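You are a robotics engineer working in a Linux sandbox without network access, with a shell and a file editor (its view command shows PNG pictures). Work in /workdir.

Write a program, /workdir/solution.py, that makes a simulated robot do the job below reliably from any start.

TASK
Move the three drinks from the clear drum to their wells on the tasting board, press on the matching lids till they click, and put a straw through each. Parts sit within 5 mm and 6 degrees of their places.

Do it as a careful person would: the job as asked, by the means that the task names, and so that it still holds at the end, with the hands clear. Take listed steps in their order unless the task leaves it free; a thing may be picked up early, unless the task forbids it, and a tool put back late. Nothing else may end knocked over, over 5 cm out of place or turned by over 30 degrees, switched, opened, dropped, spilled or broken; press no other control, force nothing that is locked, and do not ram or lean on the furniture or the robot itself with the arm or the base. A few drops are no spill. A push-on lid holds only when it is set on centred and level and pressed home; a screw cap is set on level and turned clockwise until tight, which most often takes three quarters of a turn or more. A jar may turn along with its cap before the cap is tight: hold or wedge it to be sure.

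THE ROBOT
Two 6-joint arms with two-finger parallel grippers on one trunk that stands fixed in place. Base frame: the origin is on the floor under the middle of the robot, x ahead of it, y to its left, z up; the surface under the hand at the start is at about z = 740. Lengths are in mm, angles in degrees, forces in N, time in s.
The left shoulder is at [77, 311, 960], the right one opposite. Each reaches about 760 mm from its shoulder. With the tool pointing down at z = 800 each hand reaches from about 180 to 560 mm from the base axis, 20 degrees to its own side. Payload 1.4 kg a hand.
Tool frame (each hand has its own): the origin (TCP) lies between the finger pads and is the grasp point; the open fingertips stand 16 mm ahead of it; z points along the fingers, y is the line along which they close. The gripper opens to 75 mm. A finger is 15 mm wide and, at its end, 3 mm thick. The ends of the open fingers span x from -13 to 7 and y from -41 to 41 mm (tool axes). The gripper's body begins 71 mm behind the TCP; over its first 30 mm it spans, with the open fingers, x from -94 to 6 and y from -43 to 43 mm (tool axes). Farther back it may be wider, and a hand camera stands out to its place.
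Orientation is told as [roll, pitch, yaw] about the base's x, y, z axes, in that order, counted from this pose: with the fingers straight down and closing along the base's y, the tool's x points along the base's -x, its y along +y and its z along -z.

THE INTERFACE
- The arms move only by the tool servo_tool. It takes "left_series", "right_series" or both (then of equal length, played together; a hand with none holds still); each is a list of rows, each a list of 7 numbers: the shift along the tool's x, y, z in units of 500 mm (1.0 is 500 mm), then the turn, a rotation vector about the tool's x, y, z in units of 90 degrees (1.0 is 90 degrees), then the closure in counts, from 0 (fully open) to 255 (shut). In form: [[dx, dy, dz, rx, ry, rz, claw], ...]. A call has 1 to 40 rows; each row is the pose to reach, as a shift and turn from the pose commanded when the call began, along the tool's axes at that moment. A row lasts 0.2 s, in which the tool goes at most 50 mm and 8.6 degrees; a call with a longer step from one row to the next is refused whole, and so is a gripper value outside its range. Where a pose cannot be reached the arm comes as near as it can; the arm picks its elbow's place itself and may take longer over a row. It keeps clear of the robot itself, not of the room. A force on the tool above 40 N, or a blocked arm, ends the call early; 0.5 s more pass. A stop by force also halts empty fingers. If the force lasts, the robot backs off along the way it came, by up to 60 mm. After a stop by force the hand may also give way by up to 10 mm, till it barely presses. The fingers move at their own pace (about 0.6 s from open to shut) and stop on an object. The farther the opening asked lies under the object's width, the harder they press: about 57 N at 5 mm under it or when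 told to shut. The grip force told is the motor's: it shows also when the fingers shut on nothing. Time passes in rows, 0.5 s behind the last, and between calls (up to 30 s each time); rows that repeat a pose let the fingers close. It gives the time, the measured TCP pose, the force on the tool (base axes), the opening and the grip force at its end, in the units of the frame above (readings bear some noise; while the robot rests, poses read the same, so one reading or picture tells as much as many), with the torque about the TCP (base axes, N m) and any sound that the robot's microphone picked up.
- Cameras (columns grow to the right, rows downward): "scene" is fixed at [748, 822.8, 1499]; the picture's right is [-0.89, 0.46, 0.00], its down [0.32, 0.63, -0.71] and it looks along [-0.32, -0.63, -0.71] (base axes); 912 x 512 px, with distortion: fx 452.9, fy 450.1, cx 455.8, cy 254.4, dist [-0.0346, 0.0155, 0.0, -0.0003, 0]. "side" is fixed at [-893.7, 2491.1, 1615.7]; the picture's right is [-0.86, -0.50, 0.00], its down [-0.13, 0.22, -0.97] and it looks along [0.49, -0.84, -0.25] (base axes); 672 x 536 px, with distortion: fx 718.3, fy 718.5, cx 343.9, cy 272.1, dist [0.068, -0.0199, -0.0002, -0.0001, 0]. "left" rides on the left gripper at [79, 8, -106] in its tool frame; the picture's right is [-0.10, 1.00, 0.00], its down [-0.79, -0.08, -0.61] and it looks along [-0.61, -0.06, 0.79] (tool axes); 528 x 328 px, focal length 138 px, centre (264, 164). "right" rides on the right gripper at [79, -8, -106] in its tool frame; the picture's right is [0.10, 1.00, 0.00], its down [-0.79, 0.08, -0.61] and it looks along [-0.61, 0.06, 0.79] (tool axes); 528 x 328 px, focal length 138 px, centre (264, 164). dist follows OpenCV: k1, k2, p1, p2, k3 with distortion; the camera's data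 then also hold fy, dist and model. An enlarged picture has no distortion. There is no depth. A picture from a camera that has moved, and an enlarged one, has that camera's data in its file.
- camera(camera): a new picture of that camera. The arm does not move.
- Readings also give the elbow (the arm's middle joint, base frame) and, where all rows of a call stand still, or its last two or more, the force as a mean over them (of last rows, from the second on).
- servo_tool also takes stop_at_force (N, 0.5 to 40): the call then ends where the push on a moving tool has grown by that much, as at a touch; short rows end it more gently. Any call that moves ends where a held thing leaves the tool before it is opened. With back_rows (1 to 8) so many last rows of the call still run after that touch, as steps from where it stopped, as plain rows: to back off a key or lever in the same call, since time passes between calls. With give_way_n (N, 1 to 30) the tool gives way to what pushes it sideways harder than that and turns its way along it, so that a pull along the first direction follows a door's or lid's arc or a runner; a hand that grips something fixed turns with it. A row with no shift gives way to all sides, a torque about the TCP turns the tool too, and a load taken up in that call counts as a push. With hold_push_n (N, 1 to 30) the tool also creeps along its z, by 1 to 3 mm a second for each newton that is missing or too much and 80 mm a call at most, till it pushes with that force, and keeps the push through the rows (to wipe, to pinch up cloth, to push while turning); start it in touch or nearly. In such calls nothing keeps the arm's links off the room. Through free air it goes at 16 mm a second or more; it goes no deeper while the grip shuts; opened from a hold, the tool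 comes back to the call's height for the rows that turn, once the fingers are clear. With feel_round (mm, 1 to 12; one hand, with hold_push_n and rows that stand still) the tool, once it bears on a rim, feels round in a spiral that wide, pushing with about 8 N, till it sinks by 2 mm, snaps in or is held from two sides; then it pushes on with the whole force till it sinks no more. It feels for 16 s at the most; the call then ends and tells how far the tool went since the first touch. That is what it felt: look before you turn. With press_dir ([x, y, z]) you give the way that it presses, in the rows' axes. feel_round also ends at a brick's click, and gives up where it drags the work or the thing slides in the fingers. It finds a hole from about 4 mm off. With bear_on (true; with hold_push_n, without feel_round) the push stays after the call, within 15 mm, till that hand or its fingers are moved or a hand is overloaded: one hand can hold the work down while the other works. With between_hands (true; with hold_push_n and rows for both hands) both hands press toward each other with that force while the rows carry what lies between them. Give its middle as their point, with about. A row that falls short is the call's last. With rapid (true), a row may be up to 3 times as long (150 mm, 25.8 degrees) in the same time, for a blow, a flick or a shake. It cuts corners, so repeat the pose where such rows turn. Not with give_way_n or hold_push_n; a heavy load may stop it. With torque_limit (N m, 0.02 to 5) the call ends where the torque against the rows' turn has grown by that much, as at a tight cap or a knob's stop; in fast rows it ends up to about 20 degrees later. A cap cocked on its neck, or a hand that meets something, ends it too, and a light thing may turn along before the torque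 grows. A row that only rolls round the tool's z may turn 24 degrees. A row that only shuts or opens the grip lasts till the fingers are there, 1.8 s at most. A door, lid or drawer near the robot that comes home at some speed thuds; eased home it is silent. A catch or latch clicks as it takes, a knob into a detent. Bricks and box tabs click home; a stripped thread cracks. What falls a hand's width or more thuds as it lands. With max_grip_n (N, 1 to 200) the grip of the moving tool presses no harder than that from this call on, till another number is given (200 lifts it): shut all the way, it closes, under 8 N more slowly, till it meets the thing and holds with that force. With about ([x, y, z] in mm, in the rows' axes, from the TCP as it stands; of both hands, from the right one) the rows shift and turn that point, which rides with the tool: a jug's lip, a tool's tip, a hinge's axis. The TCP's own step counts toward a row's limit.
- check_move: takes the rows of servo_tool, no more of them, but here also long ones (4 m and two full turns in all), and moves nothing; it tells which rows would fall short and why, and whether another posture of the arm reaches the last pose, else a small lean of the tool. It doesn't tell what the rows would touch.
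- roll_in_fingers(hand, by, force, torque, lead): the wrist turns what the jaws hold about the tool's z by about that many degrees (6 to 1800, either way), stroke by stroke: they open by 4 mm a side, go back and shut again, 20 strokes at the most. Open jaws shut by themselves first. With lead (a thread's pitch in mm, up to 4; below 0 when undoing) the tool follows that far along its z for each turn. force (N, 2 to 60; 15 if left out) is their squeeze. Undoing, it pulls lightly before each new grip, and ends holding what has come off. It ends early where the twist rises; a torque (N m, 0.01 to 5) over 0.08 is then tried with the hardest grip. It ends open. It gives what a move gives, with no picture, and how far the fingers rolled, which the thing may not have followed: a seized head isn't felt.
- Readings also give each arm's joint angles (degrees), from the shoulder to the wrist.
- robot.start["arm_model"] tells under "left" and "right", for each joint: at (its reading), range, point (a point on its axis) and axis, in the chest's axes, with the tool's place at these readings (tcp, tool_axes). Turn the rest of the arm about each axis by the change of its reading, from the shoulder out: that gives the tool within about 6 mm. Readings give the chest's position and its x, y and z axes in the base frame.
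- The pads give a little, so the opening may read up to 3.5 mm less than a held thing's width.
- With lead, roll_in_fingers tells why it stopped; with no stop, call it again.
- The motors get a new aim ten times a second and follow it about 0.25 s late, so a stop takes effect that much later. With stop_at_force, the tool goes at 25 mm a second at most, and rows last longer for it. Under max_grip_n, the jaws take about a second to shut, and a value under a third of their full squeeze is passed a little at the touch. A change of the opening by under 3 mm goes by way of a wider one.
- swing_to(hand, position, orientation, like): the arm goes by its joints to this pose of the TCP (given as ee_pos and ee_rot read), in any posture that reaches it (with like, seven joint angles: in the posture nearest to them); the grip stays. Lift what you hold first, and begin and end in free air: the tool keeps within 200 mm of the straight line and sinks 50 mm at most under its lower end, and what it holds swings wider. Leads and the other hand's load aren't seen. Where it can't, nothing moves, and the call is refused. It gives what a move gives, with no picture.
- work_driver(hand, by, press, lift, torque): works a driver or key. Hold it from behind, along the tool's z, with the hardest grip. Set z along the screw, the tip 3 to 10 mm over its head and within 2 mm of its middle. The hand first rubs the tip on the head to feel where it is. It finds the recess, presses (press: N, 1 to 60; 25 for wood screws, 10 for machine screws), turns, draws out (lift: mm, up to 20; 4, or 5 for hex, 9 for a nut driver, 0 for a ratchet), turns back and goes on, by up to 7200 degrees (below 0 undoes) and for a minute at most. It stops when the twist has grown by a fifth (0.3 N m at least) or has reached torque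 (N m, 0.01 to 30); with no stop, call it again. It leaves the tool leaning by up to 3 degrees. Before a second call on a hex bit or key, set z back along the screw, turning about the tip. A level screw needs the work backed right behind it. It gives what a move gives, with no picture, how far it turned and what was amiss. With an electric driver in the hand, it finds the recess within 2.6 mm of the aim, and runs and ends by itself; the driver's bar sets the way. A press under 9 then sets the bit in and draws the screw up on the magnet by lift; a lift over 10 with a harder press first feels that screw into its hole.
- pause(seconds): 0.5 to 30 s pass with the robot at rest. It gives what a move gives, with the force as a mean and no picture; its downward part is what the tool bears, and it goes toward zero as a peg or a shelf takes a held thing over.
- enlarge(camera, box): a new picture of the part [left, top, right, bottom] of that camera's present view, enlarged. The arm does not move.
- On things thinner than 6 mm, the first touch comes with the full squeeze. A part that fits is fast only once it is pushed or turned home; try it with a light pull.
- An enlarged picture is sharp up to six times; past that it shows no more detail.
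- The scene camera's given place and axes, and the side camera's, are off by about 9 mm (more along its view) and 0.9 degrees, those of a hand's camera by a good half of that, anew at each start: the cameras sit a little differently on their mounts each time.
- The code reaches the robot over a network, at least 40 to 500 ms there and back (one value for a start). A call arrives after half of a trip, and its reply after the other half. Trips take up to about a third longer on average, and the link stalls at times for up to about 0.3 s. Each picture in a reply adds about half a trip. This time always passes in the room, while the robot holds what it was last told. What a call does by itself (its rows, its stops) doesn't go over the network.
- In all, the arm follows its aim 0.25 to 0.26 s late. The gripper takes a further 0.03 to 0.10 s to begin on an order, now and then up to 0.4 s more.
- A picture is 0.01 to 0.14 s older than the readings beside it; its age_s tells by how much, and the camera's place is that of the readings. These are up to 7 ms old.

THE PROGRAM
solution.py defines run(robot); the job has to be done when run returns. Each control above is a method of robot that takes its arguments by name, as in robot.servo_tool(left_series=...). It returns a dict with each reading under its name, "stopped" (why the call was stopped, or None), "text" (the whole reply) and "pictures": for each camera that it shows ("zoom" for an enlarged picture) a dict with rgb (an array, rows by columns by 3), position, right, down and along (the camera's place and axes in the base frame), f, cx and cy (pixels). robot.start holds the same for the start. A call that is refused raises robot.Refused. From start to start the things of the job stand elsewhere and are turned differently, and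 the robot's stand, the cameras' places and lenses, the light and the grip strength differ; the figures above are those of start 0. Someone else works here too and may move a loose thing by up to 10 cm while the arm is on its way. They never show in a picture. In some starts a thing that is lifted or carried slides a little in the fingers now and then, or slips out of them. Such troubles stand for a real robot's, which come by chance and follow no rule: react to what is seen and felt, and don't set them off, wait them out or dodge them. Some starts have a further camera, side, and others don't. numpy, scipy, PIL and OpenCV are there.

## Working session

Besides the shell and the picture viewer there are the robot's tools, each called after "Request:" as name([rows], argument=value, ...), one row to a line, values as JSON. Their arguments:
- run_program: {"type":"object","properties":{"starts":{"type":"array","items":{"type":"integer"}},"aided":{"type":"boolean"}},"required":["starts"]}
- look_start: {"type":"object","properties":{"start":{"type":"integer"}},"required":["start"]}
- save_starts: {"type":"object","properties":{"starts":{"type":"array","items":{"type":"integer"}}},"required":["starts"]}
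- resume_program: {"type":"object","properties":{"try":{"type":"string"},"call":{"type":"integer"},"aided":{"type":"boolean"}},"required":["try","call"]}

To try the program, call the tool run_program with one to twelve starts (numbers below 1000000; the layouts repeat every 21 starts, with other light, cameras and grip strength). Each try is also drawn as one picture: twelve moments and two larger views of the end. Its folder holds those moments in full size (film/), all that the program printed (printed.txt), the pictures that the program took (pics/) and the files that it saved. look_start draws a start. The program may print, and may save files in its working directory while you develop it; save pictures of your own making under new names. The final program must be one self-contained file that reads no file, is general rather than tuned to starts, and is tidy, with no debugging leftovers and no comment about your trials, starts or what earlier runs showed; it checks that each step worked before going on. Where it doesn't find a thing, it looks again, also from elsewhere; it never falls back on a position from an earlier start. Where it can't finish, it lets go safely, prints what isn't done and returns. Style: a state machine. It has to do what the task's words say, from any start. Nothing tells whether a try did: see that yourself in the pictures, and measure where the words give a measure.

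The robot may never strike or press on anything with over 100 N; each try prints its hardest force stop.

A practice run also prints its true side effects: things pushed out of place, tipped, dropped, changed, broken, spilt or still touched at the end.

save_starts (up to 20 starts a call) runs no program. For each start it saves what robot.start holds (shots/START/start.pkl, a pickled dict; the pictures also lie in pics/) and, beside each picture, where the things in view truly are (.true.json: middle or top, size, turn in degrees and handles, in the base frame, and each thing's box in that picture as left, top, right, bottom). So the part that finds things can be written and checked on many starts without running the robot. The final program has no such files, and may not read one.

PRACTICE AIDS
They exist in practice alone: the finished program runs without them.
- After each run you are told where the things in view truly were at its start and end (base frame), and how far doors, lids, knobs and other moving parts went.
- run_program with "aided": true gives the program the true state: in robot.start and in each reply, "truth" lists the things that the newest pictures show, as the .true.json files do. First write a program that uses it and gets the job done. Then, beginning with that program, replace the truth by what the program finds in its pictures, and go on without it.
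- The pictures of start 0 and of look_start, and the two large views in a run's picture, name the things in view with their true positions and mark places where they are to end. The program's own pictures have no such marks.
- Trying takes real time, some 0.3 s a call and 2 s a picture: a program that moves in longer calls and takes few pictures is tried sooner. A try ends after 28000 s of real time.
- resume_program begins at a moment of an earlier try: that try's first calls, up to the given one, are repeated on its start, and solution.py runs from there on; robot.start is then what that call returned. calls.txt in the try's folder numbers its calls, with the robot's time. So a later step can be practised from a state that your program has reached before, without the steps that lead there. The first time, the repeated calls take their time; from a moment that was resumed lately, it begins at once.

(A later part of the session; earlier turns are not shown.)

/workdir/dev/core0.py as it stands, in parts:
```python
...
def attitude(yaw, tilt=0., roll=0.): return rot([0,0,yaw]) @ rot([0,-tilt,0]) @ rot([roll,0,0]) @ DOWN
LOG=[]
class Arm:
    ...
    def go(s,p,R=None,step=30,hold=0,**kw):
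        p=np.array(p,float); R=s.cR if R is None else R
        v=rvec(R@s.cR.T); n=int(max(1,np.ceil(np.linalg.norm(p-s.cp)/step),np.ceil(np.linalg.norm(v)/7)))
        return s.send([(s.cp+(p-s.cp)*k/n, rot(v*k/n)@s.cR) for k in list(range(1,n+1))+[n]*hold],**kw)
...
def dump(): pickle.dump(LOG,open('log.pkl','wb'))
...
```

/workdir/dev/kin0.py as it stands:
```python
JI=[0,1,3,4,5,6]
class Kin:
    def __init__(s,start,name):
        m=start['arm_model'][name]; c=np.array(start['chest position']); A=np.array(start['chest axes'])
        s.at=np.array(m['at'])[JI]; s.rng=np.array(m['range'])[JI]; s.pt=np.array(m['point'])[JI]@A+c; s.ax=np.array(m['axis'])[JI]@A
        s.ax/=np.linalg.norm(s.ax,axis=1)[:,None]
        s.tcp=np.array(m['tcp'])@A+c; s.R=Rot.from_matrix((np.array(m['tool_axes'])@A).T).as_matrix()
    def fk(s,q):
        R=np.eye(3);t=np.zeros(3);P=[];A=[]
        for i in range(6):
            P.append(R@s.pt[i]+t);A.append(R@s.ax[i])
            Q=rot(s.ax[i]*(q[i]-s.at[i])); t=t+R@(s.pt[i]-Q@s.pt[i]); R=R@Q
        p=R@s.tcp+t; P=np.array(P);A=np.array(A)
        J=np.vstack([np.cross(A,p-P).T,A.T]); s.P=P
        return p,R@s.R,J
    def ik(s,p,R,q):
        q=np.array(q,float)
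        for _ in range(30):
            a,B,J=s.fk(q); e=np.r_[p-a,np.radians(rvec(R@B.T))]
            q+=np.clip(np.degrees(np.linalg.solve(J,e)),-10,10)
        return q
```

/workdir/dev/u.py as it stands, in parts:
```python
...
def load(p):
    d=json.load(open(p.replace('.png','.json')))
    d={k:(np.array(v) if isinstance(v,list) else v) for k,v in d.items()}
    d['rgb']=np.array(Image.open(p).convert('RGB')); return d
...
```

View /workdir/pics/a.png

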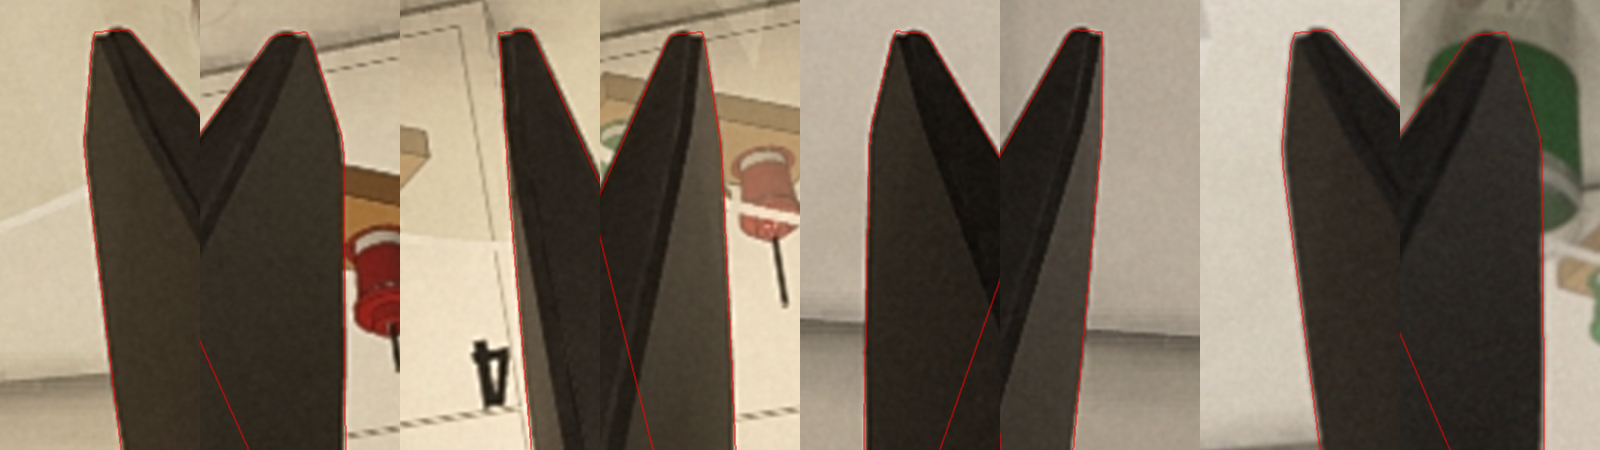

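```bash
cd /workdir; cat > dev/e6.py <<'EOF'
def run(robot):
    A={n:Arm(robot,n) for n in('left','right')};L=A['left'];K=Kin(robot.start,'left')
    pickle.dump({k:v for k,v in robot.start.items()},open('start.pkl','wb'))
    def goq(q,tag):
        p,R,_=K.fk(q);L.go(p,R,hold=1);LOG[-1]['tag']=tag;return K.ik(L.p,L.R,q)
    for k,(x,yaw,tilt) in enumerate([(400,0,0),(420,0,8),(480,40,25),(640,0,50)]):
        L.go([x,420,950],attitude(yaw+15,tilt))
        q0=K.ik(L.cp,L.cR,L.q[JI]);s=np.array([1,-1,1,-1,1,1])
        goq(q0+2*s,('a',k));a=q0+4*s-goq(q0+4*s,('a',k));goq(q0,('a',k));q=goq(q0-2*s,('s',k));b=q0-2*s-q
        for f in [.15,.3,.4,.5,.6,.7,.85,.7,.6,.5,.4,.3,.15]: goq(q+b+(a-b)*f,('s',k))
    dump()
EOF
cat dev/core0.py dev/kin0.py dev/e6.py > solution.py; cat > dev/a10.py <<'EOF'
from ef import *
import glob
for run in sorted(glob.glob('../runs/009_*')):
  L=pickle.load(open(f'{run}/log.pkl','rb'));st=pickle.load(open(f'{run}/start.pkl','rb'));K=Kin(st,'left')
  for k in range(4):
    E=[e for e in L if e.get('tag')==('s',k)];q=np.array([K.ik(e['p'],e['R'],e['q'][JI]) for e in E]);dq=np.array([K.ik(e['cp'],e['cR'],e['q'][JI]) for e in E])-q
    p,R,J=K.fk(q[0]);P=K.P;A=J[3:].T
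    ms=[(1.5,(P[1]+P[2])/2,1),(1.,(P[2]+P[3])/2,2),(.45,(P[3]+P[4])/2,3),(.4,P[5],4),(.7,p+R@[-45,0,-90],5)]
    g=np.array([sum(m*9.81*np.cross(c-P[j],[0,0,-1])@A[j]/1000 for m,c,k in ms if k>=j) for j in range(6)])
    print(run,k,'g',g)
    for j in range(6) if k in(0,3) else (3,4): print('  ',j,' '.join(f'{a*100:.0f}:{b*100:.0f}' for a,b in zip(dq[:,j],q[:,j]-q[0,j])))
EOF
```

```text
(no output)
```

Request:
run_program(starts=[2,5], aided=true)

```text
start 2: the program ran to its end; ended at 91 s after 72 calls; force stops 0; side effects: none; picture: runs/009_start2/film.png
truly, at the start (base frame, mm): tasting board middle [542.0, 135.0, 755.0], turned 104.0 degrees; cola taster cup middle [475.0, 428.0, 797.0], turned 50.0 degrees; black steel straw middle [530.0, -85.0, 816.0], turned -90.0 degrees; orange taster cup middle [394.0, 291.0, 783.0], turned -65.0 degrees; black steel straw middle [530.0, -130.0, 816.0], turned -90.0 degrees; lime taster cup middle [345.0, 414.0, 783.0], turned 47.0 degrees; black steel straw middle [530.0, -175.0, 816.0], turned -90.0 degrees; red taster lid middle [419.0, -86.0, 750.0], turned -109.0 degrees; orange taster lid middle [388.0, 57.0, 750.0], turned 138.0 degrees; green taster lid middle [530.0, -258.0, 750.0], turned 140.0 degrees
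truly, at the end (base frame, mm): tasting board middle [542.0, 135.0, 755.0], turned 104.0 degrees; cola taster cup middle [475.0, 428.0, 797.0], turned 50.0 degrees; black steel straw middle [530.0, -85.0, 816.0], turned -90.0 degrees; orange taster cup middle [394.0, 291.0, 783.0], turned -65.0 degrees; black steel straw middle [530.0, -130.0, 816.0], turned -90.0 degrees; lime taster cup middle [345.0, 414.0, 783.0], turned 47.0 degrees; black steel straw middle [530.0, -175.0, 816.0], turned -90.0 degrees; red taster lid middle [419.0, -86.0, 750.0], turned -109.0 degrees; orange taster lid middle [388.0, 57.0, 750.0], turned 138.0 degrees; green taster lid middle [530.0, -258.0, 750.0], turned 140.0 degrees; tasting leaflet middle [807.0, 169.0, 873.0], turned -91.0 degrees

start 5: the program ran to its end; ended at 88 s after 72 calls; force stops 0; side effects: none; picture: runs/009_start5/film.png
truly, at the start (base frame, mm): tasting board middle [445.0, 139.0, 755.0], turned 162.0 degrees; cola taster cup middle [297.0, 461.0, 783.0], turned -82.0 degrees; black steel straw middle [480.0, -85.0, 816.0], turned -90.0 degrees; orange taster cup middle [387.0, 485.0, 797.0], turned 94.0 degrees; black steel straw middle [480.0, -130.0, 816.0], turned -90.0 degrees; lime taster cup middle [485.0, 406.0, 797.0], turned -30.0 degrees; black steel straw middle [480.0, -175.0, 816.0], turned -90.0 degrees; red taster lid middle [465.0, -364.0, 750.0], turned -22.0 degrees; orange taster lid middle [355.0, -19.0, 750.0], turned -112.0 degrees; green taster lid middle [327.0, -222.0, 750.0], turned 124.0 degrees
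truly, at the end (base frame, mm): tasting board middle [445.0, 139.0, 755.0], turned 162.0 degrees; cola taster cup middle [297.0, 461.0, 783.0], turned -82.0 degrees; black steel straw middle [480.0, -85.0, 816.0], turned -90.0 degrees; orange taster cup middle [387.0, 485.0, 797.0], turned 94.0 degrees; black steel straw middle [480.0, -130.0, 816.0], turned -90.0 degrees; lime taster cup middle [485.0, 406.0, 797.0], turned -30.0 degrees; black steel straw middle [480.0, -175.0, 816.0], turned -90.0 degrees; red taster lid middle [465.0, -364.0, 750.0], turned -22.0 degrees; orange taster lid middle [355.0, -19.0, 750.0], turned -112.0 degrees; green taster lid middle [327.0, -222.0, 750.0], turned 124.0 degrees; tasting leaflet middle [759.0, 167.0, 873.0], turned -93.0 degrees
```

```bash
cd /workdir/dev; python3 a10.py
```

```text
../runs/009_start2 0 g [0.   9.47 5.15 0.08 0.01 0.  ]
   0 -13:0 -6:-1 2:-3 -3:7 -2:9 -1:13 -1:16 -2:24 -0:16 2:10 -0:8 -2:6 -0:-0 -9:3
   1 165:0 105:10 54:11 8:23 -22:19 -51:14 -89:19 -123:2 -80:9 -37:1 -7:4 22:8 54:11 103:11
   2 -181:0 -86:-58 -44:-63 1:-84 20:-77 42:-75 77:-84 95:-65 62:-70 17:-50 -7:-51 -25:-57 -37:-70 -80:-65
   3 156:0 66:51 33:45 10:43 -13:41 -31:33 -61:36 -86:23 -55:30 -19:20 -0:27 23:30 27:51 62:55
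   4 -95:0 -36:-30 -5:-31 6:-22 25:-22 46:-23 56:-13 77:-4 46:-3 36:-13 16:-12 -4:-12 -15:-21 -46:-20
   5 -52:0 -22:-11 -10:-3 3:-3 14:-1 33:-7 42:-4 55:4 33:6 26:-0 5:8 -6:6 -13:-0 -36:3
../runs/009_start2 1 g [0.   9.3  5.36 0.29 0.02 0.  ]
   3 115:0 72:8 50:-3 27:-4 1:-0 -26:4 -39:-6 -72:-7 -37:-8 -26:4 11:-10 25:-1 50:-4 69:11
   4 -77:0 -48:-1 -30:9 -11:9 -2:19 26:9 47:7 64:18 35:19 27:9 9:7 -11:9 -29:8 -48:-1
../runs/009_start2 2 g [ 0.    9.51  5.66  0.59 -0.17 -0.  ]
   3 126:0 81:9 34:18 19:8 -7:10 -42:20 -65:18 -94:10 -51:5 -33:11 -2:5 19:9 49:3 78:11
   4 -108:0 -66:-8 -32:-8 -17:-0 6:-2 27:0 57:-8 76:7 42:8 29:-2 5:-0 -18:1 -38:-3 -64:-9
../runs/009_start2 3 g [ 0.   11.78  6.33  1.29 -0.02 -0.  ]
   0 -19:0 -12:-0 -11:5 -5:3 -6:10 -3:10 3:9 1:18 -8:20 -3:11 -11:14 -9:7 -11:5 -15:3
   1 130:0 69:7 21:-0 -13:-2 -51:-1 -87:-1 -117:-8 -163:-16 -106:-18 -74:-14 -39:-12 -2:-13 30:-9 82:-7
   2 -119:0 -67:-16 -36:-9 -13:-8 21:-17 50:-22 50:3 84:5 32:21 15:13 -29:33 -58:37 -81:36 -122:39
   3 113:0 61:8 26:-1 -4:-0 -41:8 -76:13 -86:-6 -136:0 -79:-13 -53:-10 -23:-11 10:-14 43:-18 93:-24
   4 -114:0 -35:-45 -15:-31 8:-32 26:-28 40:-19 72:-28 99:-22 63:-20 48:-27 13:-15 6:-30 -15:-31 -47:-33
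   5 -73:0 -35:-13 -14:-10 3:-11 16:-7 25:-0 49:-8 67:-2 42:-1 31:-6 12:-4 1:-8 -14:-9 -37:-11
../runs/009_start5 0 g [0.   9.47 5.14 0.07 0.01 0.  ]
   0 -17:0 -12:5 -1:3 -3:13 2:14 9:13 18:11 19:20 0:28 3:19 6:10 2:7 -5:7 -8:1
   1 163:0 107:1 49:4 25:-8 -19:-1 -51:-6 -81:-12 -140:-9 -93:-0 -55:-2 -19:-2 19:-3 45:8 105:3
   2 -143:0 -78:-27 -29:-39 -22:-20 12:-29 35:-28 53:-20 77:-6 45:-13 11:-3 -18:0 -49:6 -59:-9 -105:0
   3 92:0 53:7 23:5 19:-13 -14:-1 -18:-17 -39:-18 -72:-17 -48:-9 -30:-6 -5:-10 11:-5 18:10 62:-2
   4 -118:0 -77:-2 -37:-3 -20:6 5:7 33:5 59:5 87:17 47:18 30:9 3:9 -23:10 -40:1 -69:-10
   5 -77:0 -47:-5 -31:3 -13:3 2:4 19:3 38:1 54:10 30:8 13:9 6:0 -18:7 -35:8 -53:1
../runs/009_start5 1 g [0.   9.29 5.36 0.29 0.01 0.  ]
   3 94:0 55:8 19:14 10:2 -17:8 -39:10 -50:0 -82:2 -57:7 -30:1 -13:4 10:2 25:8 56:7
   4 -127:0 -77:-12 -40:-12 -25:-1 1:-2 17:8 41:8 69:18 40:9 16:8 1:-2 -24:-2 -50:-2 -77:-12
../runs/009_start5 2 g [ 0.    9.52  5.66  0.59 -0.17 -0.  ]
   3 128:0 88:5 40:18 25:10 -2:14 -25:14 -45:11 -74:4 -48:13 -24:12 9:3 27:8 50:8 88:5
   4 -107:0 -71:-2 -37:-2 -24:7 -1:6 22:6 33:18 69:16 41:10 18:11 -2:7 -34:18 -39:-0 -74:1
../runs/009_start5 3 g [ 0.   11.76  6.34  1.29 -0.02 -0.  ]
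   0 -11:0 -10:6 -4:7 -5:12 -2:13 6:10 12:8 7:20 -1:21 2:14 -1:13 1:6 -2:5 -11:7
   1 156:0 96:-2 44:-11 3:-11 -31:-18 -79:-11 -116:-16 -167:-26 -117:-14 -77:-13 -34:-15 7:-15 45:-12 103:-8
   2 -141:0 -85:-10 -50:1 -16:-2 6:7 56:-12 81:-7 69:52 24:50 -8:51 -44:57 -79:61 -103:54 -142:47
   3 128:0 62:22 29:11 -3:13 -21:1 -62:13 -91:12 -87:-35 -33:-45 -11:-38 22:-41 57:-47 82:-42 103:-19
   4 -127:0 -87:-1 -50:-0 -28:4 -4:5 16:10 43:9 80:10 31:21 14:13 -11:12 -24:-1 -48:-1 -81:-8
   5 -99:0 -62:-9 -35:-9 -19:-5 -2:-5 13:-0 32:-1 59:-0 31:0 10:3 -8:2 -16:-9 -34:-10 -57:-14
```

```bash
cd /workdir && ls . src dev runs && cat src/p1_base.py
```

```text
.:
dev
mont.py
pics
runs
shots
solution.py
src
start0

dev:
a1.py
a10.py
a2.py
a3.py
a4.py
a5.py
a6.py
a7.py
a8.py
a9.py
c1.py
cal.pkl
cal_008_start11.pkl
cal_008_start30.pkl
cal_008_start39.pkl
core0.py
e1.py
e2.py
e3.py
e4.py
e5.py
e6.py
ef.py
g1.py
kin.py
kin0.py
t1.py
t2.py
u.py

runs:
003_start20
004_start20
005_start11
005_start9
006_start20
007_start14
008_start11
008_start30
008_start39
009_start2
009_start5

src:
p1_base.py
p2_view.py
"""Sets up the tasting board: cups into their wells, lids pressed on, a straw through each.

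Lengths are in mm, angles in degrees, forces in N. A pose is a 4 x 4 matrix.
"""
import itertools

import cv2
import numpy as np
from scipy.ndimage import gaussian_filter1d

TABLE = 740.0
COLOURS = ("red", "orange", "green")
DRINKS = dict(zip(COLOURS, ("cola", "orange", "lime")))
SIDES = {"left": 1, "right": -1}
UP = np.array([0.0, 0.0, 1.0])

# Sizes of the parts. A part's frame has its origin in the middle of its underside.
BOARD_HALF, BOARD_TOP, WELL_FLOOR = (135.0, 50.0), 30.0, 6.0
WELLS = {colour: np.array([85.0 * (k - 1), 8.0, WELL_FLOOR]) for k, colour in enumerate(COLOURS)}
BLOCK_HALF, BLOCK_TOP = (70.0, 25.0), 50.0
BLOCK_HOLES = [np.array([x, 0.0, 6.0]) for x in (-45.0, 0.0, 45.0)]
CUP_TOP, LID_TOP, LID_FLANGE, STRAW_LENGTH = 86.0, 20.0, 7.5, 140.0
LID_SEAT, STRAW_SEAT = 80.5, 2.0
DRUM_FLOOR, DRUM_RADIUS, DRUM_LOW, DRUM_HIGH = 14.0, 122.5, 50.0, 125.0
LEAFLET_HALF, LEAFLET_LENGTH, LEAFLET_LEAN = 210.0, 297.0, 27.0
FULL_OPENING = 75.0


# ---------------------------------------------------------------- geometry

def rotation(vector):
    return cv2.Rodrigues(np.radians(np.asarray(vector, float)))[0]


def turn_of(matrix):
    """The rotation vector of a rotation or a pose."""
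    m = matrix[:3, :3]
    axis = np.array([m[2, 1] - m[1, 2], m[0, 2] - m[2, 0], m[1, 0] - m[0, 1]]) / 2
    sine = np.linalg.norm(axis)
    return axis * np.degrees(np.arctan2(sine, (np.trace(m) - 1) / 2)) / max(sine, 1e-12)


def pose(place=(0, 0, 0), turn=(0, 0, 0)):
    out = np.eye(4)
    out[:3, :3], out[:3, 3] = rotation(turn), place
    return out


def inverse(a):
    out = np.eye(4)
    out[:3, :3], out[:3, 3] = a[:3, :3].T, -a[:3, :3].T @ a[:3, 3]
    return out


def carry(a, points):
    """The points of frame a, given in the frame that a stands in."""
    return np.asarray(points) @ a[:3, :3].T + a[:3, 3]


def shifted(a, by):
    out = a.copy()
    out[:3, 3] += by
    return out


def lean_of(a):
    """The angle between a frame's z axis and the vertical."""
    return float(np.degrees(np.arccos(np.clip(a[2, 2], -1, 1))))


def tool_pose(place, yaw, tilt, point=(0, 0, 0)):
    """The tool with its own point at a place, its fingers tilted outward and closing level."""
    out = pose(turn=(0, 0, yaw)) @ pose(turn=(0, 180 - tilt, 0))
    return shifted(out, np.asarray(place) - carry(out, point))


def ramp(values, zero, one):
    return np.clip((values - zero) / (one - zero), 0, 1)


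def wrap(angle):
    return (angle + 180) % 360 - 180


def grid(*ticks):
    return np.array(list(itertools.product(*ticks)), float)


def level_offsets(reach, step):
    ticks = np.arange(-round(reach / step), round(reach / step) + 1) * step
    offsets = grid(ticks, ticks, [0])
    return offsets[np.linalg.norm(offsets, axis=1) <= reach + step / 2]


def circles(*rings, count=64):
    """Points on circles round the z axis, each given as (radius, height)."""
    angle = np.linspace(0, 2 * np.pi, count, endpoint=False)
    return np.vstack([np.c_[r * np.cos(angle), r * np.sin(angle), np.full(count, z)] for r, z in rings])


def box_points(half, top):
    return grid(np.linspace(-half[0], half[0], 12), (-half[1], half[1]), (0, top))


def corner_gap(*excess):
    """Signed distance to a solid, from the signed distances to its faces."""
    excess = np.array(excess)
    return np.linalg.norm(np.maximum(excess, 0), axis=0) + np.minimum(excess.max(0), 0)


def box_gap(p, half, top):
    return corner_gap(abs(p[..., 0]) - half[0], abs(p[..., 1]) - half[1], abs(p[..., 2] - top / 2) - top / 2)


def cone_gap(p, radii, heights):
    return corner_gap(np.hypot(p[..., 0], p[..., 1]) - np.interp(p[..., 2], heights, radii),
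                      np.maximum(heights[0] - p[..., 2], p[..., 2] - heights[1]))


def drum_gap(p):
    wall = abs(np.hypot(p[..., 0], p[..., 1]) - DRUM_RADIUS) - 3
    return np.minimum.reduce([cone_gap(p, (128, 128), (0, DRUM_FLOOR)),
                              corner_gap(wall, p[..., 2] - DRUM_LOW),
                              corner_gap(wall, p[..., 2] - DRUM_HIGH, -p[..., 0] - 5)])


def leaflet_gap(p):
    q = p @ rotation((0, LEAFLET_LEAN, 0))
    return corner_gap(-q[..., 0], abs(q[..., 1]) - LEAFLET_HALF, q[..., 2] - LEAFLET_LENGTH, p[..., 0] - 195)


# For each kind of thing: the signed distance to it, and its convex parts with their hues.
GAPS = {
    "board": lambda p: box_gap(p, BOARD_HALF, BOARD_TOP),
    "block": lambda p: box_gap(p, BLOCK_HALF, BLOCK_TOP),
    "cup": lambda p: cone_gap(p, (21, 30), (0, CUP_TOP)),
    "lid": lambda p: np.minimum(cone_gap(p, (32.5, 32.5), (0, LID_FLANGE)), cone_gap(p, (16.7, 16.7), (0, LID_TOP))),
    "straw": lambda p: cone_gap(p, (3.5, 3.5), (0, STRAW_LENGTH)),
    "drum": drum_gap,
    "leaflet": leaflet_gap,
}
PARTS = {
    "board": [(circles((32, BOARD_TOP - WELL_FLOOR)) + WELLS[c], c) for c in COLOURS]
             + [(box_points(BOARD_HALF, BOARD_TOP), "wood")],
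    "block": [(box_points(BLOCK_HALF, BLOCK_TOP), "wood")],
    "cup": [(circles((24.3, 33.4), (28.4, 75.7)), None)],
    "lid": [(circles((32.5, 0), (32.5, 5.4), (31, LID_FLANGE)), None),
            (circles((16.8, LID_FLANGE), (16.7, LID_TOP)), None)],
    "straw": [(circles((3.5, 0), (3.5, STRAW_LENGTH), count=16), "black")],
    "drum": [(circles((128, 0), (128, 9), count=96), "black")],
    "leaflet": [],
}


class Thing:
    """A thing of the scene. Its pose is kept in the world, or in the tool that holds it."""

    def __init__(self, kind, name, colour=None):
        self.kind, self.name, self.colour = kind, name, colour
        self.parts = [(points, hue or colour) for points, hue in PARTS.get(kind, [])]
        self.anchor = None
        self.holder = None
```

```bash
cd /workdir && cat src/p2_view.py
```

```text
# ---------------------------------------------------------------- pictures

def white_of(rgb):
    """The colour of the light surfaces that fill most of a wide picture."""
    pixels = rgb[::3, ::3].reshape(-1, 3).astype(np.float32)
    high = pixels.max(1)
    pale = pixels[(pixels.min(1) > 0.55 * high) & (high < 250) & (high > 70)]
    if len(pale) < 100:
        return np.full(3, 200, np.float32)
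    return np.median(pale[pale.sum(1) >= np.percentile(pale.sum(1), 60)], axis=0)


def sample(image, spots):
    """The image's values at picture coordinates of any shape."""
    x = np.clip(spots[..., 0] - 0.5, 0, image.shape[1] - 1.001)
    y = np.clip(spots[..., 1] - 0.5, 0, image.shape[0] - 1.001)
    i, j = y.astype(int), x.astype(int)
    a, b = (y - i, x - j) if image.ndim == 2 else ((y - i)[..., None], (x - j)[..., None])
    return ((1 - a) * ((1 - b) * image[i, j] + b * image[i, j + 1])
            + a * ((1 - b) * image[i + 1, j] + b * image[i + 1, j + 1]))


class View:
    """One picture, with a map for each hue that tells how well each pixel fits it."""

    def __init__(self, camera, picture):
        self.camera = camera
        self.focal, self.centre = picture["f"], np.array([picture["cx"], picture["cy"]])
        self.rgb = np.asarray(picture["rgb"], np.float32) / camera.white
        self.light = self.rgb ** 1.8
        self.size = np.array(self.rgb.shape[1::-1])
        hue, saturation, value = cv2.split(cv2.cvtColor(cv2.GaussianBlur(self.rgb, (0, 0), 0.7), cv2.COLOR_RGB2HSV))
        hue = (hue + 90) % 360 - 90
        coloured = ramp(saturation * value, 0.04, 0.09)
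        wood = ramp(saturation, 0.25, 0.42) * ramp(abs(hue - 35), 21, 14) * ramp(saturation * value, 0.08, 0.16)
        self.maps = {
            "red": ramp(saturation, 0.18, 0.42) * ramp(abs(hue), 22, 14) * coloured,
            "green": ramp(saturation, 0.12, 0.35) * ramp(abs(hue - 125), 62, 42) * coloured,
            "orange": wood * (0.4 + 0.6 * ramp(saturation, 0.58, 0.82) * ramp(value, 0.4, 0.62)),
            "wood": wood,
            "black": ramp(value, 0.42, 0.14),
            "grey": ramp(value, 0.75, 0.4),
        }

    def project(self, points):
        """Picture coordinates of points given in the camera's frame."""
        return points[..., :2] / np.maximum(points[..., 2:], 1) * self.focal + self.centre

    def shows(self, spots, margin=2):
        return np.all((spots > margin) & (spots < self.size - margin), axis=-1)

    def blobs(self, hue, level=0.6):
        """The directions, in the camera's frame, of the larger patches of a hue."""
        _, _, stats, middles = cv2.connectedComponentsWithStats((self.maps[hue] > level).astype(np.uint8))
        order = [k for k in np.argsort(-stats[:, 4]) if k and stats[k, 4] >= 25][:10]
        return [np.r_[(middles[k] + 0.5 - self.centre) / self.focal, 1] for k in order]


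class Outline:
    """Points on the edges that a thing shows in a view, with their outward normals."""

    def __init__(self, view, thing, seen_as):
        self.view, self.seen_as = view, seen_as
        pieces = [piece for piece in (self._piece(points, hue) for points, hue in thing.parts) if piece]
        self.points, self.normals, self.hues = np.zeros((0, 3)), np.zeros((0, 2)), np.zeros(0, "U8")
        for points, normals, hue, hull in pieces:
            spots = view.project(carry(seen_as, points))
            keep = np.ones(len(points), bool)
            for _, _, other_hue, other in pieces:
                if other is not hull and other_hue == hue:
                    keep &= [cv2.pointPolygonTest(other, tuple(spot), True) < -1.5 for spot in spots.tolist()]
            self.points = np.vstack([self.points, points[keep]])
            self.normals = np.vstack([self.normals, normals[keep]])
            self.hues = np.r_[self.hues, np.full(keep.sum(), hue)]
        self.scale = view.focal / max(np.median(carry(seen_as, self.points)[:, 2]), 40) if pieces else 1.0

    def _piece(self, points, hue, count=90):
        points = points[carry(self.seen_as, points)[:, 2] > 20]
        if len(points) < 4:
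            return None
        spots = self.view.project(carry(self.seen_as, points)).astype(np.float32)
        order = cv2.convexHull(spots, returnPoints=False)[:, 0]
        corners, hull = points[order], spots[order]
        sides, runs = np.roll(corners, -1, 0) - corners, np.roll(hull, -1, 0) - hull
        ends = np.r_[0, np.cumsum(np.linalg.norm(sides, axis=1) ** 0.75)]
        along = np.interp((np.arange(count) + 0.5) / count * ends[-1], ends, np.arange(len(ends)))
        side = along.astype(int)
        normals = np.c_[runs[side, 1], -runs[side, 0]] / (np.linalg.norm(runs[side], axis=1)[:, None] + 1e-9)
        return corners[side] + sides[side] * (along - side)[:, None], normals, hue, hull

    def keep(self, which):
        self.points, self.normals, self.hues = self.points[which], self.normals[which], self.hues[which]

    def spots(self, shifts=np.zeros(3)):
        """Where the points lie in the picture, after each of the shifts along the camera's axes."""
        return self.view.project(carry(self.seen_as, self.points) + shifts[..., None, :])

    def _fits(self, spots):
        """How well the pixels at spots (..., point, 2) fit their points' hues."""
        out = np.zeros(spots.shape[:-1])
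        for hue in set(self.hues):
            out[..., self.hues == hue] = sample(self.view.maps[hue], spots[..., self.hues == hue, :])
        return out

    def scores(self, shifts, width):
        """For each shift, how clearly the thing's hue lies inside the outline and not outside."""
        if not len(self.points):
            return np.zeros(len(shifts))
        spots, step = self.spots(shifts), self.normals * max(width * self.scale, 1.3)
        return ((self._fits(spots - step) - self._fits(spots + step)) * self.view.shows(spots)).mean(-1)

    def edges(self, shift, span):
        """The edge found near each point, within span pixels, and whether there is one."""
        steps = np.arange(-span - 3, span + 3.1, 0.25)
        rows = np.arange(len(self.points))
        lines = self.spots(shift) + steps[:, None, None] * self.normals
        fall = -4 * gaussian_filter1d(self._fits(lines), 3, axis=0, order=1, mode="nearest")
        rough = np.argmax(fall * np.maximum(1 - 0.6 * (steps / span) ** 2, 0)[:, None], axis=0)
        colours = sample(self.view.light, lines) @ np.array([[0.3, 0.3, 0.1], [0.59, -0.3, 0.1], [0.11, 0, -0.2]])
        change = colours[np.minimum(rough + 6, len(steps) - 1), rows] - colours[np.maximum(rough - 6, 0), rows]
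        slope = (gaussian_filter1d(colours, 2.5, axis=0, order=1, mode="nearest") * change).sum(-1)
        slope *= abs(steps[:, None] - steps[rough]) <= 2.25
        weight = np.maximum(slope - 0.7 * slope.max(0), 0) + 1e-12
        found = self.spots(shift) + self.normals * (steps @ weight / weight.sum(0))[:, None]
        return found, (fall[rough, rows] > 0.05) & self.view.shows(found, 3)


# ---------------------------------------------------------------- estimation

class Belief:
    """A joint Gaussian over named blocks of numbers: poses of things, errors of arms and cameras."""

    def __init__(self):
        self.mean, self.cov, self.slots = np.zeros(0), np.zeros((0, 0)), {}

    def reset(self, key, spread):
        if key not in self.slots:
            self.slots[key] = len(self.mean) + np.arange(len(spread))
            self.mean, self.cov = np.pad(self.mean, (0, len(spread))), np.pad(self.cov, (0, len(spread)))
        self.fade(key, 0, spread)

    def fade(self, key, keep, spread):
        """Keeps a share of what is known about a block and adds fresh doubt."""
        slot = self.slots[key]
        self.mean[slot] *= keep
        self.cov[slot] *= keep
        self.cov[:, slot] *= keep
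        self.cov[slot, slot] += np.square(spread)

    def get(self, key, mean=None):
        return (self.mean if mean is None else mean)[self.slots[key]]

    def pose(self, key, mean=None):
        values = self.get(key, mean)
        return pose(values[:3], values[3:])

    def slopes(self, function, mean, keys):
        """How the pose that function gives moves, as a twist in its outer frame, with these blocks."""
        back, out = inverse(function(mean)), np.zeros((6, len(mean)))
        for k in np.unique(np.concatenate([self.slots[key] for key in keys])):
            nudged = mean.copy()
            nudged[k] += 0.01
            step = function(nudged) @ back
            out[:, k] = np.r_[step[:3, 3], step[2, 1], step[0, 2], step[1, 0]] / 0.01
        return out

    def updated(self, slopes, information, evidence):
        """Mean, covariance and surprise after a measurement of a twist, given in information form."""
        cross = self.cov @ slopes.T
        gain = np.linalg.inv(np.eye(6) + information @ slopes @ cross)
        pull = gain @ evidence
        cov = self.cov - cross @ gain @ information @ cross.T
        return self.mean + cross @ pull, (cov + cov.T) / 2, float(pull @ slopes @ cross @ pull)
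```

```bash
cd /workdir && cat dev/kin.py dev/u.py dev/core0.py dev/t1.py
```

```text
from u import *
JI=[0,1,3,4,5,6]
def rot(v): return Rot.from_rotvec(v, degrees=True).as_matrix()
def rvec(R): return Rot.from_matrix(R).as_rotvec(degrees=True)
DOWN=np.diag([-1.,1,-1])
def attitude(yaw, tilt=0., roll=0.): return rot([0,0,yaw]) @ rot([0,-tilt,0]) @ rot([roll,0,0]) @ DOWN
class Kin:
    def __init__(s,start,name):
        m=start['arm_model'][name]; c=np.array(start['chest position']); A=np.array(start['chest axes'])
        s.at=np.array(m['at'])[JI]; s.rng=np.array(m['range'])[JI]; s.pt=np.array(m['point'])[JI]@A+c; s.ax=np.array(m['axis'])[JI]@A
        s.ax/=np.linalg.norm(s.ax,axis=1)[:,None]
        s.tcp=np.array(m['tcp'])@A+c; s.R=Rot.from_matrix((np.array(m['tool_axes'])@A).T).as_matrix()
    def fk(s,q):
        R=np.eye(3);t=np.zeros(3);P=[];A=[]
        for i in range(6):
            P.append(R@s.pt[i]+t);A.append(R@s.ax[i])
            Q=rot(s.ax[i]*(q[i]-s.at[i])); t=t+R@(s.pt[i]-Q@s.pt[i]); R=R@Q
        p=R@s.tcp+t; P=np.array(P);A=np.array(A)
        J=np.vstack([np.cross(A,p-P).T,A.T]); s.P=P
        return p,R@s.R,J
    def ik(s,p,R,q):
        q=np.array(q,float)
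        for _ in range(30):
            a,B,J=s.fk(q); e=np.r_[p-a,np.radians(rvec(R@B.T))]
            q+=np.clip(np.degrees(np.linalg.solve(J,e)),-10,10)
        return q
import json, pickle, numpy as np, cv2
from PIL import Image
from scipy.spatial.transform import Rotation as Rot
np.set_printoptions(precision=2,suppress=True,linewidth=170)
def load(p):
    d=json.load(open(p.replace('.png','.json')))
    d={k:(np.array(v) if isinstance(v,list) else v) for k,v in d.items()}
    d['rgb']=np.array(Image.open(p).convert('RGB')); return d
def truth(s):
    T={}
    for c in ['scene','left','right','side']:
        try: t=json.load(open(f'/workdir/shots/{s}/pics/000_{c}.true.json'))
        except Exception: continue
        for x in t['things']: T[(x['name'],tuple(x['centre']))]=x
    return list(T.values())
import numpy as np, pickle, time
from scipy.spatial.transform import Rotation as Rot
DOWN = np.diag([-1., 1., -1.])
def rot(v): return Rot.from_rotvec(v, degrees=True).as_matrix()
def rvec(R): return Rot.from_matrix(R).as_rotvec(degrees=True)
def attitude(yaw, tilt=0., roll=0.): return rot([0,0,yaw]) @ rot([0,-tilt,0]) @ rot([roll,0,0]) @ DOWN
LOG=[]
class Arm:
    def __init__(s, robot, name):
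        s.robot, s.name = robot, name
        s.take(robot.start); s.cp, s.cR = s.p.copy(), s.R.copy(); s.claw=0
    def take(s, r):
        s.r=r
        s.p=np.array(r[s.name+'_ee_pos']); s.R=Rot.from_euler('xyz', r[s.name+'_ee_rot'], degrees=True).as_matrix()@DOWN
        s.q=np.array(r[s.name+'_joint angles']); s.f=np.array(r.get(s.name+'_mean force', r[s.name+'_wrist_force'])); s.w=r[s.name+'_grip_width']
    def send(s, poses, **kw):
        rows=[[*map(float,s.cR.T@(p-s.cp)/500), *map(float,rvec(s.cR.T@R)/90), s.claw] for p,R in poses]
        r=s.robot.servo_tool(**{s.name+'_series':rows}, **kw)
        s.take(r)
        if r['stopped']:
            print('STOPPED', r['stopped']); s.cp,s.cR=s.p.copy(),s.R.copy()
        else: s.cp,s.cR=np.array(poses[-1][0],float),poses[-1][1]
        LOG.append(dict(k='move',arm=s.name,cp=s.cp,cR=s.cR,p=s.p,R=s.R,q=s.q,f=s.f,r={k:v for k,v in r.items() if k!='pictures'}))
        return r
    def go(s,p,R=None,step=30,hold=0,**kw):
        p=np.array(p,float); R=s.cR if R is None else R
        v=rvec(R@s.cR.T); n=int(max(1,np.ceil(np.linalg.norm(p-s.cp)/step),np.ceil(np.linalg.norm(v)/7)))
        return s.send([(s.cp+(p-s.cp)*k/n, rot(v*k/n)@s.cR) for k in list(range(1,n+1))+[n]*hold],**kw)
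    def zoom(s,box,cam=None,tag=''):
        r=s.robot.enlarge(camera=cam or s.name,box=[float(b) for b in box]); pic=r['pictures']['zoom']
        LOG.append(dict(k='pic',arm=s.name,cam=cam or s.name,tag=tag,pic=pic,cp=s.cp,cR=s.cR,p=s.p,R=s.R,q=s.q,w=s.w,truth=r.get('truth'))); return pic
    def zoom_on(s,pts,cam=None,margin=20,tag=''):
        st=s.robot.start['pictures'][cam or s.name] if 'pictures' in s.robot.start and s.robot.start['pictures'] else None
        if cam is None:
            sg=1 if s.name=='left' else -1
            C=s.p+s.R@[79,8*sg,-106]; A=np.array([[-.1*sg,1,0],[-.79,-.08*sg,-.61],[-.61,-.06*sg,.79]])@s.R.T; f,cx,cy,W,H=138.4,264,164,528,328
        else:
            C=st['position'];A=np.array([st['right'],st['down'],st['along']]);f,cx,cy=st['f'],st['cx'],st['cy'];H,W=st['rgb'].shape[:2]
        X=(np.array(pts)-C)@A.T; uv=X[:,:2]/np.maximum(X[:,2:],10)*f+[cx,cy]
        lo=np.clip(uv.min(0)-margin,0,[W-30,H-30]);hi=np.clip(uv.max(0)+margin,30,[W,H])
        return s.zoom([*lo,*hi],cam,tag)
def dump(): pickle.dump(LOG,open('log.pkl','wb'))
np.set_printoptions(precision=1,suppress=True,linewidth=200)
import pickle,sys,time
exec(open('../src/p1_base.py').read()+open('../src/p2_view.py').read())
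from PIL import Image
np.set_printoptions(precision=2,suppress=True,linewidth=170)
def told(p):
    T=np.eye(4);u,_,v=np.linalg.svd(np.array([p['right'],p['down'],p['along']]).T);T[:3,:3]=u@v;T[:3,3]=p['position'];return T
class Cam: pass
def run(name,show=()):
    L=pickle.load(open(f'../runs/{name}/log.pkl','rb'));st=pickle.load(open(f'../runs/{name}/start.pkl','rb'))
    B=Belief();things=[]
    for t in st['truth']:
        kind=t['name'].split()[-1];c=t['name'].split()[0];c=dict(cola='red',lime='green').get(c,c)
        if kind=='leaflet':continue
        th=Thing(kind,t['name'],c);th.anchor=pose([*t['centre'][:2],t['foot_top_z'][0]],[0,0,t['yaw']]);things.append(th)
    th=Thing('block','block');th.anchor=shifted([t for t in things if t.kind=='straw'][1].anchor,[0,0,-6]);things.append(th)
    things.sort(key=lambda t:['board','lid','block','cup','straw'].index(t.kind))
    for t in things:B.reset(t,[.3,.3,.01,.001,.001,.3])
    where=lambda t,m=None:t.anchor@B.pose(t,m)
    out=[];ims=[]
    for i,e in enumerate([e for e in L if e['k']=='pic' and e['tag']=='full']):
        cam=Cam();cam.white=white_of(st['pictures'][e['arm']]['rgb']);V=View(cam,e['pic']);T0=told(e['pic'])
        B.reset('cam',[10]*3+[3]*3);im=cv2.resize(e['pic']['rgb'],None,fx=3,fy=3,interpolation=cv2.INTER_CUBIC);rep=[]
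        for t in things:
            f=lambda m:inverse(T0@B.pose('cam',m))@where(t,m)
            def outl(m):
                o=Outline(V,t,f(m));o.keep(V.shows(o.spots()))
                X=carry(where(t,m),o.points);C=(T0@B.pose('cam',m))[:3,3];d=C-X;d/=np.linalg.norm(d,axis=1)[:,None]
                P=X[:,None]+d[:,None]*np.arange(2,200,5.)[:,None]
                o.keep(np.min([GAPS[u.kind](carry(inverse(where(u)),P)).min(1,initial=99) for u in things if u is not t],0)>1.5);return o
            m=B.mean.copy();o=outl(m)
            if len(o.points)<30:continue
            S=level_offsets(30 if not rep else 6,2.5)@T0[:3,:3];sc=o.scores(S,2.5);s=S[sc.argmax()]
            if sc.max()<.15:continue
            for span in(4,2,1.5):
                E,ok=o.edges(s,max(2,span*o.scale));s=np.zeros(3)
                for it in range(3):
                    G=B.slopes(f,m,['cam',t]);Y=carry(f(m),o.points);r=((E-V.project(Y))*o.normals).sum(1)
                    g=np.c_[o.normals,-(o.normals*Y[:,:2]).sum(1)/Y[:,2]]*V.focal/Y[:,2:];J=np.c_[g,np.cross(Y,g)]
                    sg=np.hypot(.3,.12*o.scale);w=ok/(1+(r/(sg*(1.5 if span<4 or it else 30)))**2)/sg**2/6
                    H=J.T@(J*w[:,None]);m,cov,chi=B.updated(G,H,J.T@(w*r)+H@G@(m-B.mean))
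                last=o;o=outl(m)
            inl=ok&(abs(r)<3*sg)
            for p,k in zip(E,inl):cv2.circle(im,(int(p[0]*3),int(p[1]*3)),1,(0,0,255) if k else (255,0,255),-1)
            if inl.mean()>.5: B.mean,B.cov=m,cov;rep.append(f'{t.kind[:2]}{(t.colour or "")[:1]} {sc.max():.2f} {inl.mean():.2f} {r[inl].mean():+.2f} {chi:.0f}')
        T=T0@B.pose('cam');sd=np.sqrt(np.diag(B.cov))[B.slots['cam']]
        out.append(dict(arm=e['arm'],q=e['q'],p=e['p'],R=e['R'],cp=e['cp'],cR=e['cR'],T0=T0,T=T,sd=sd,cov=B.cov[np.ix_(B.slots['cam'],B.slots['cam'])]))
        if i in show: print(i,B.get('cam'),sd,'|'.join(rep));ims.append(im)
    if ims:Image.fromarray(np.vstack([i[:800] for i in ims[:2]])).save('../pics/a.png')
    pickle.dump(out,open(f'cal_{name}.pkl','wb'))
t=time.time()
run('008_start11',(3,45,10,50));print(time.time()-t)
run('008_start30');run('008_start39')
```

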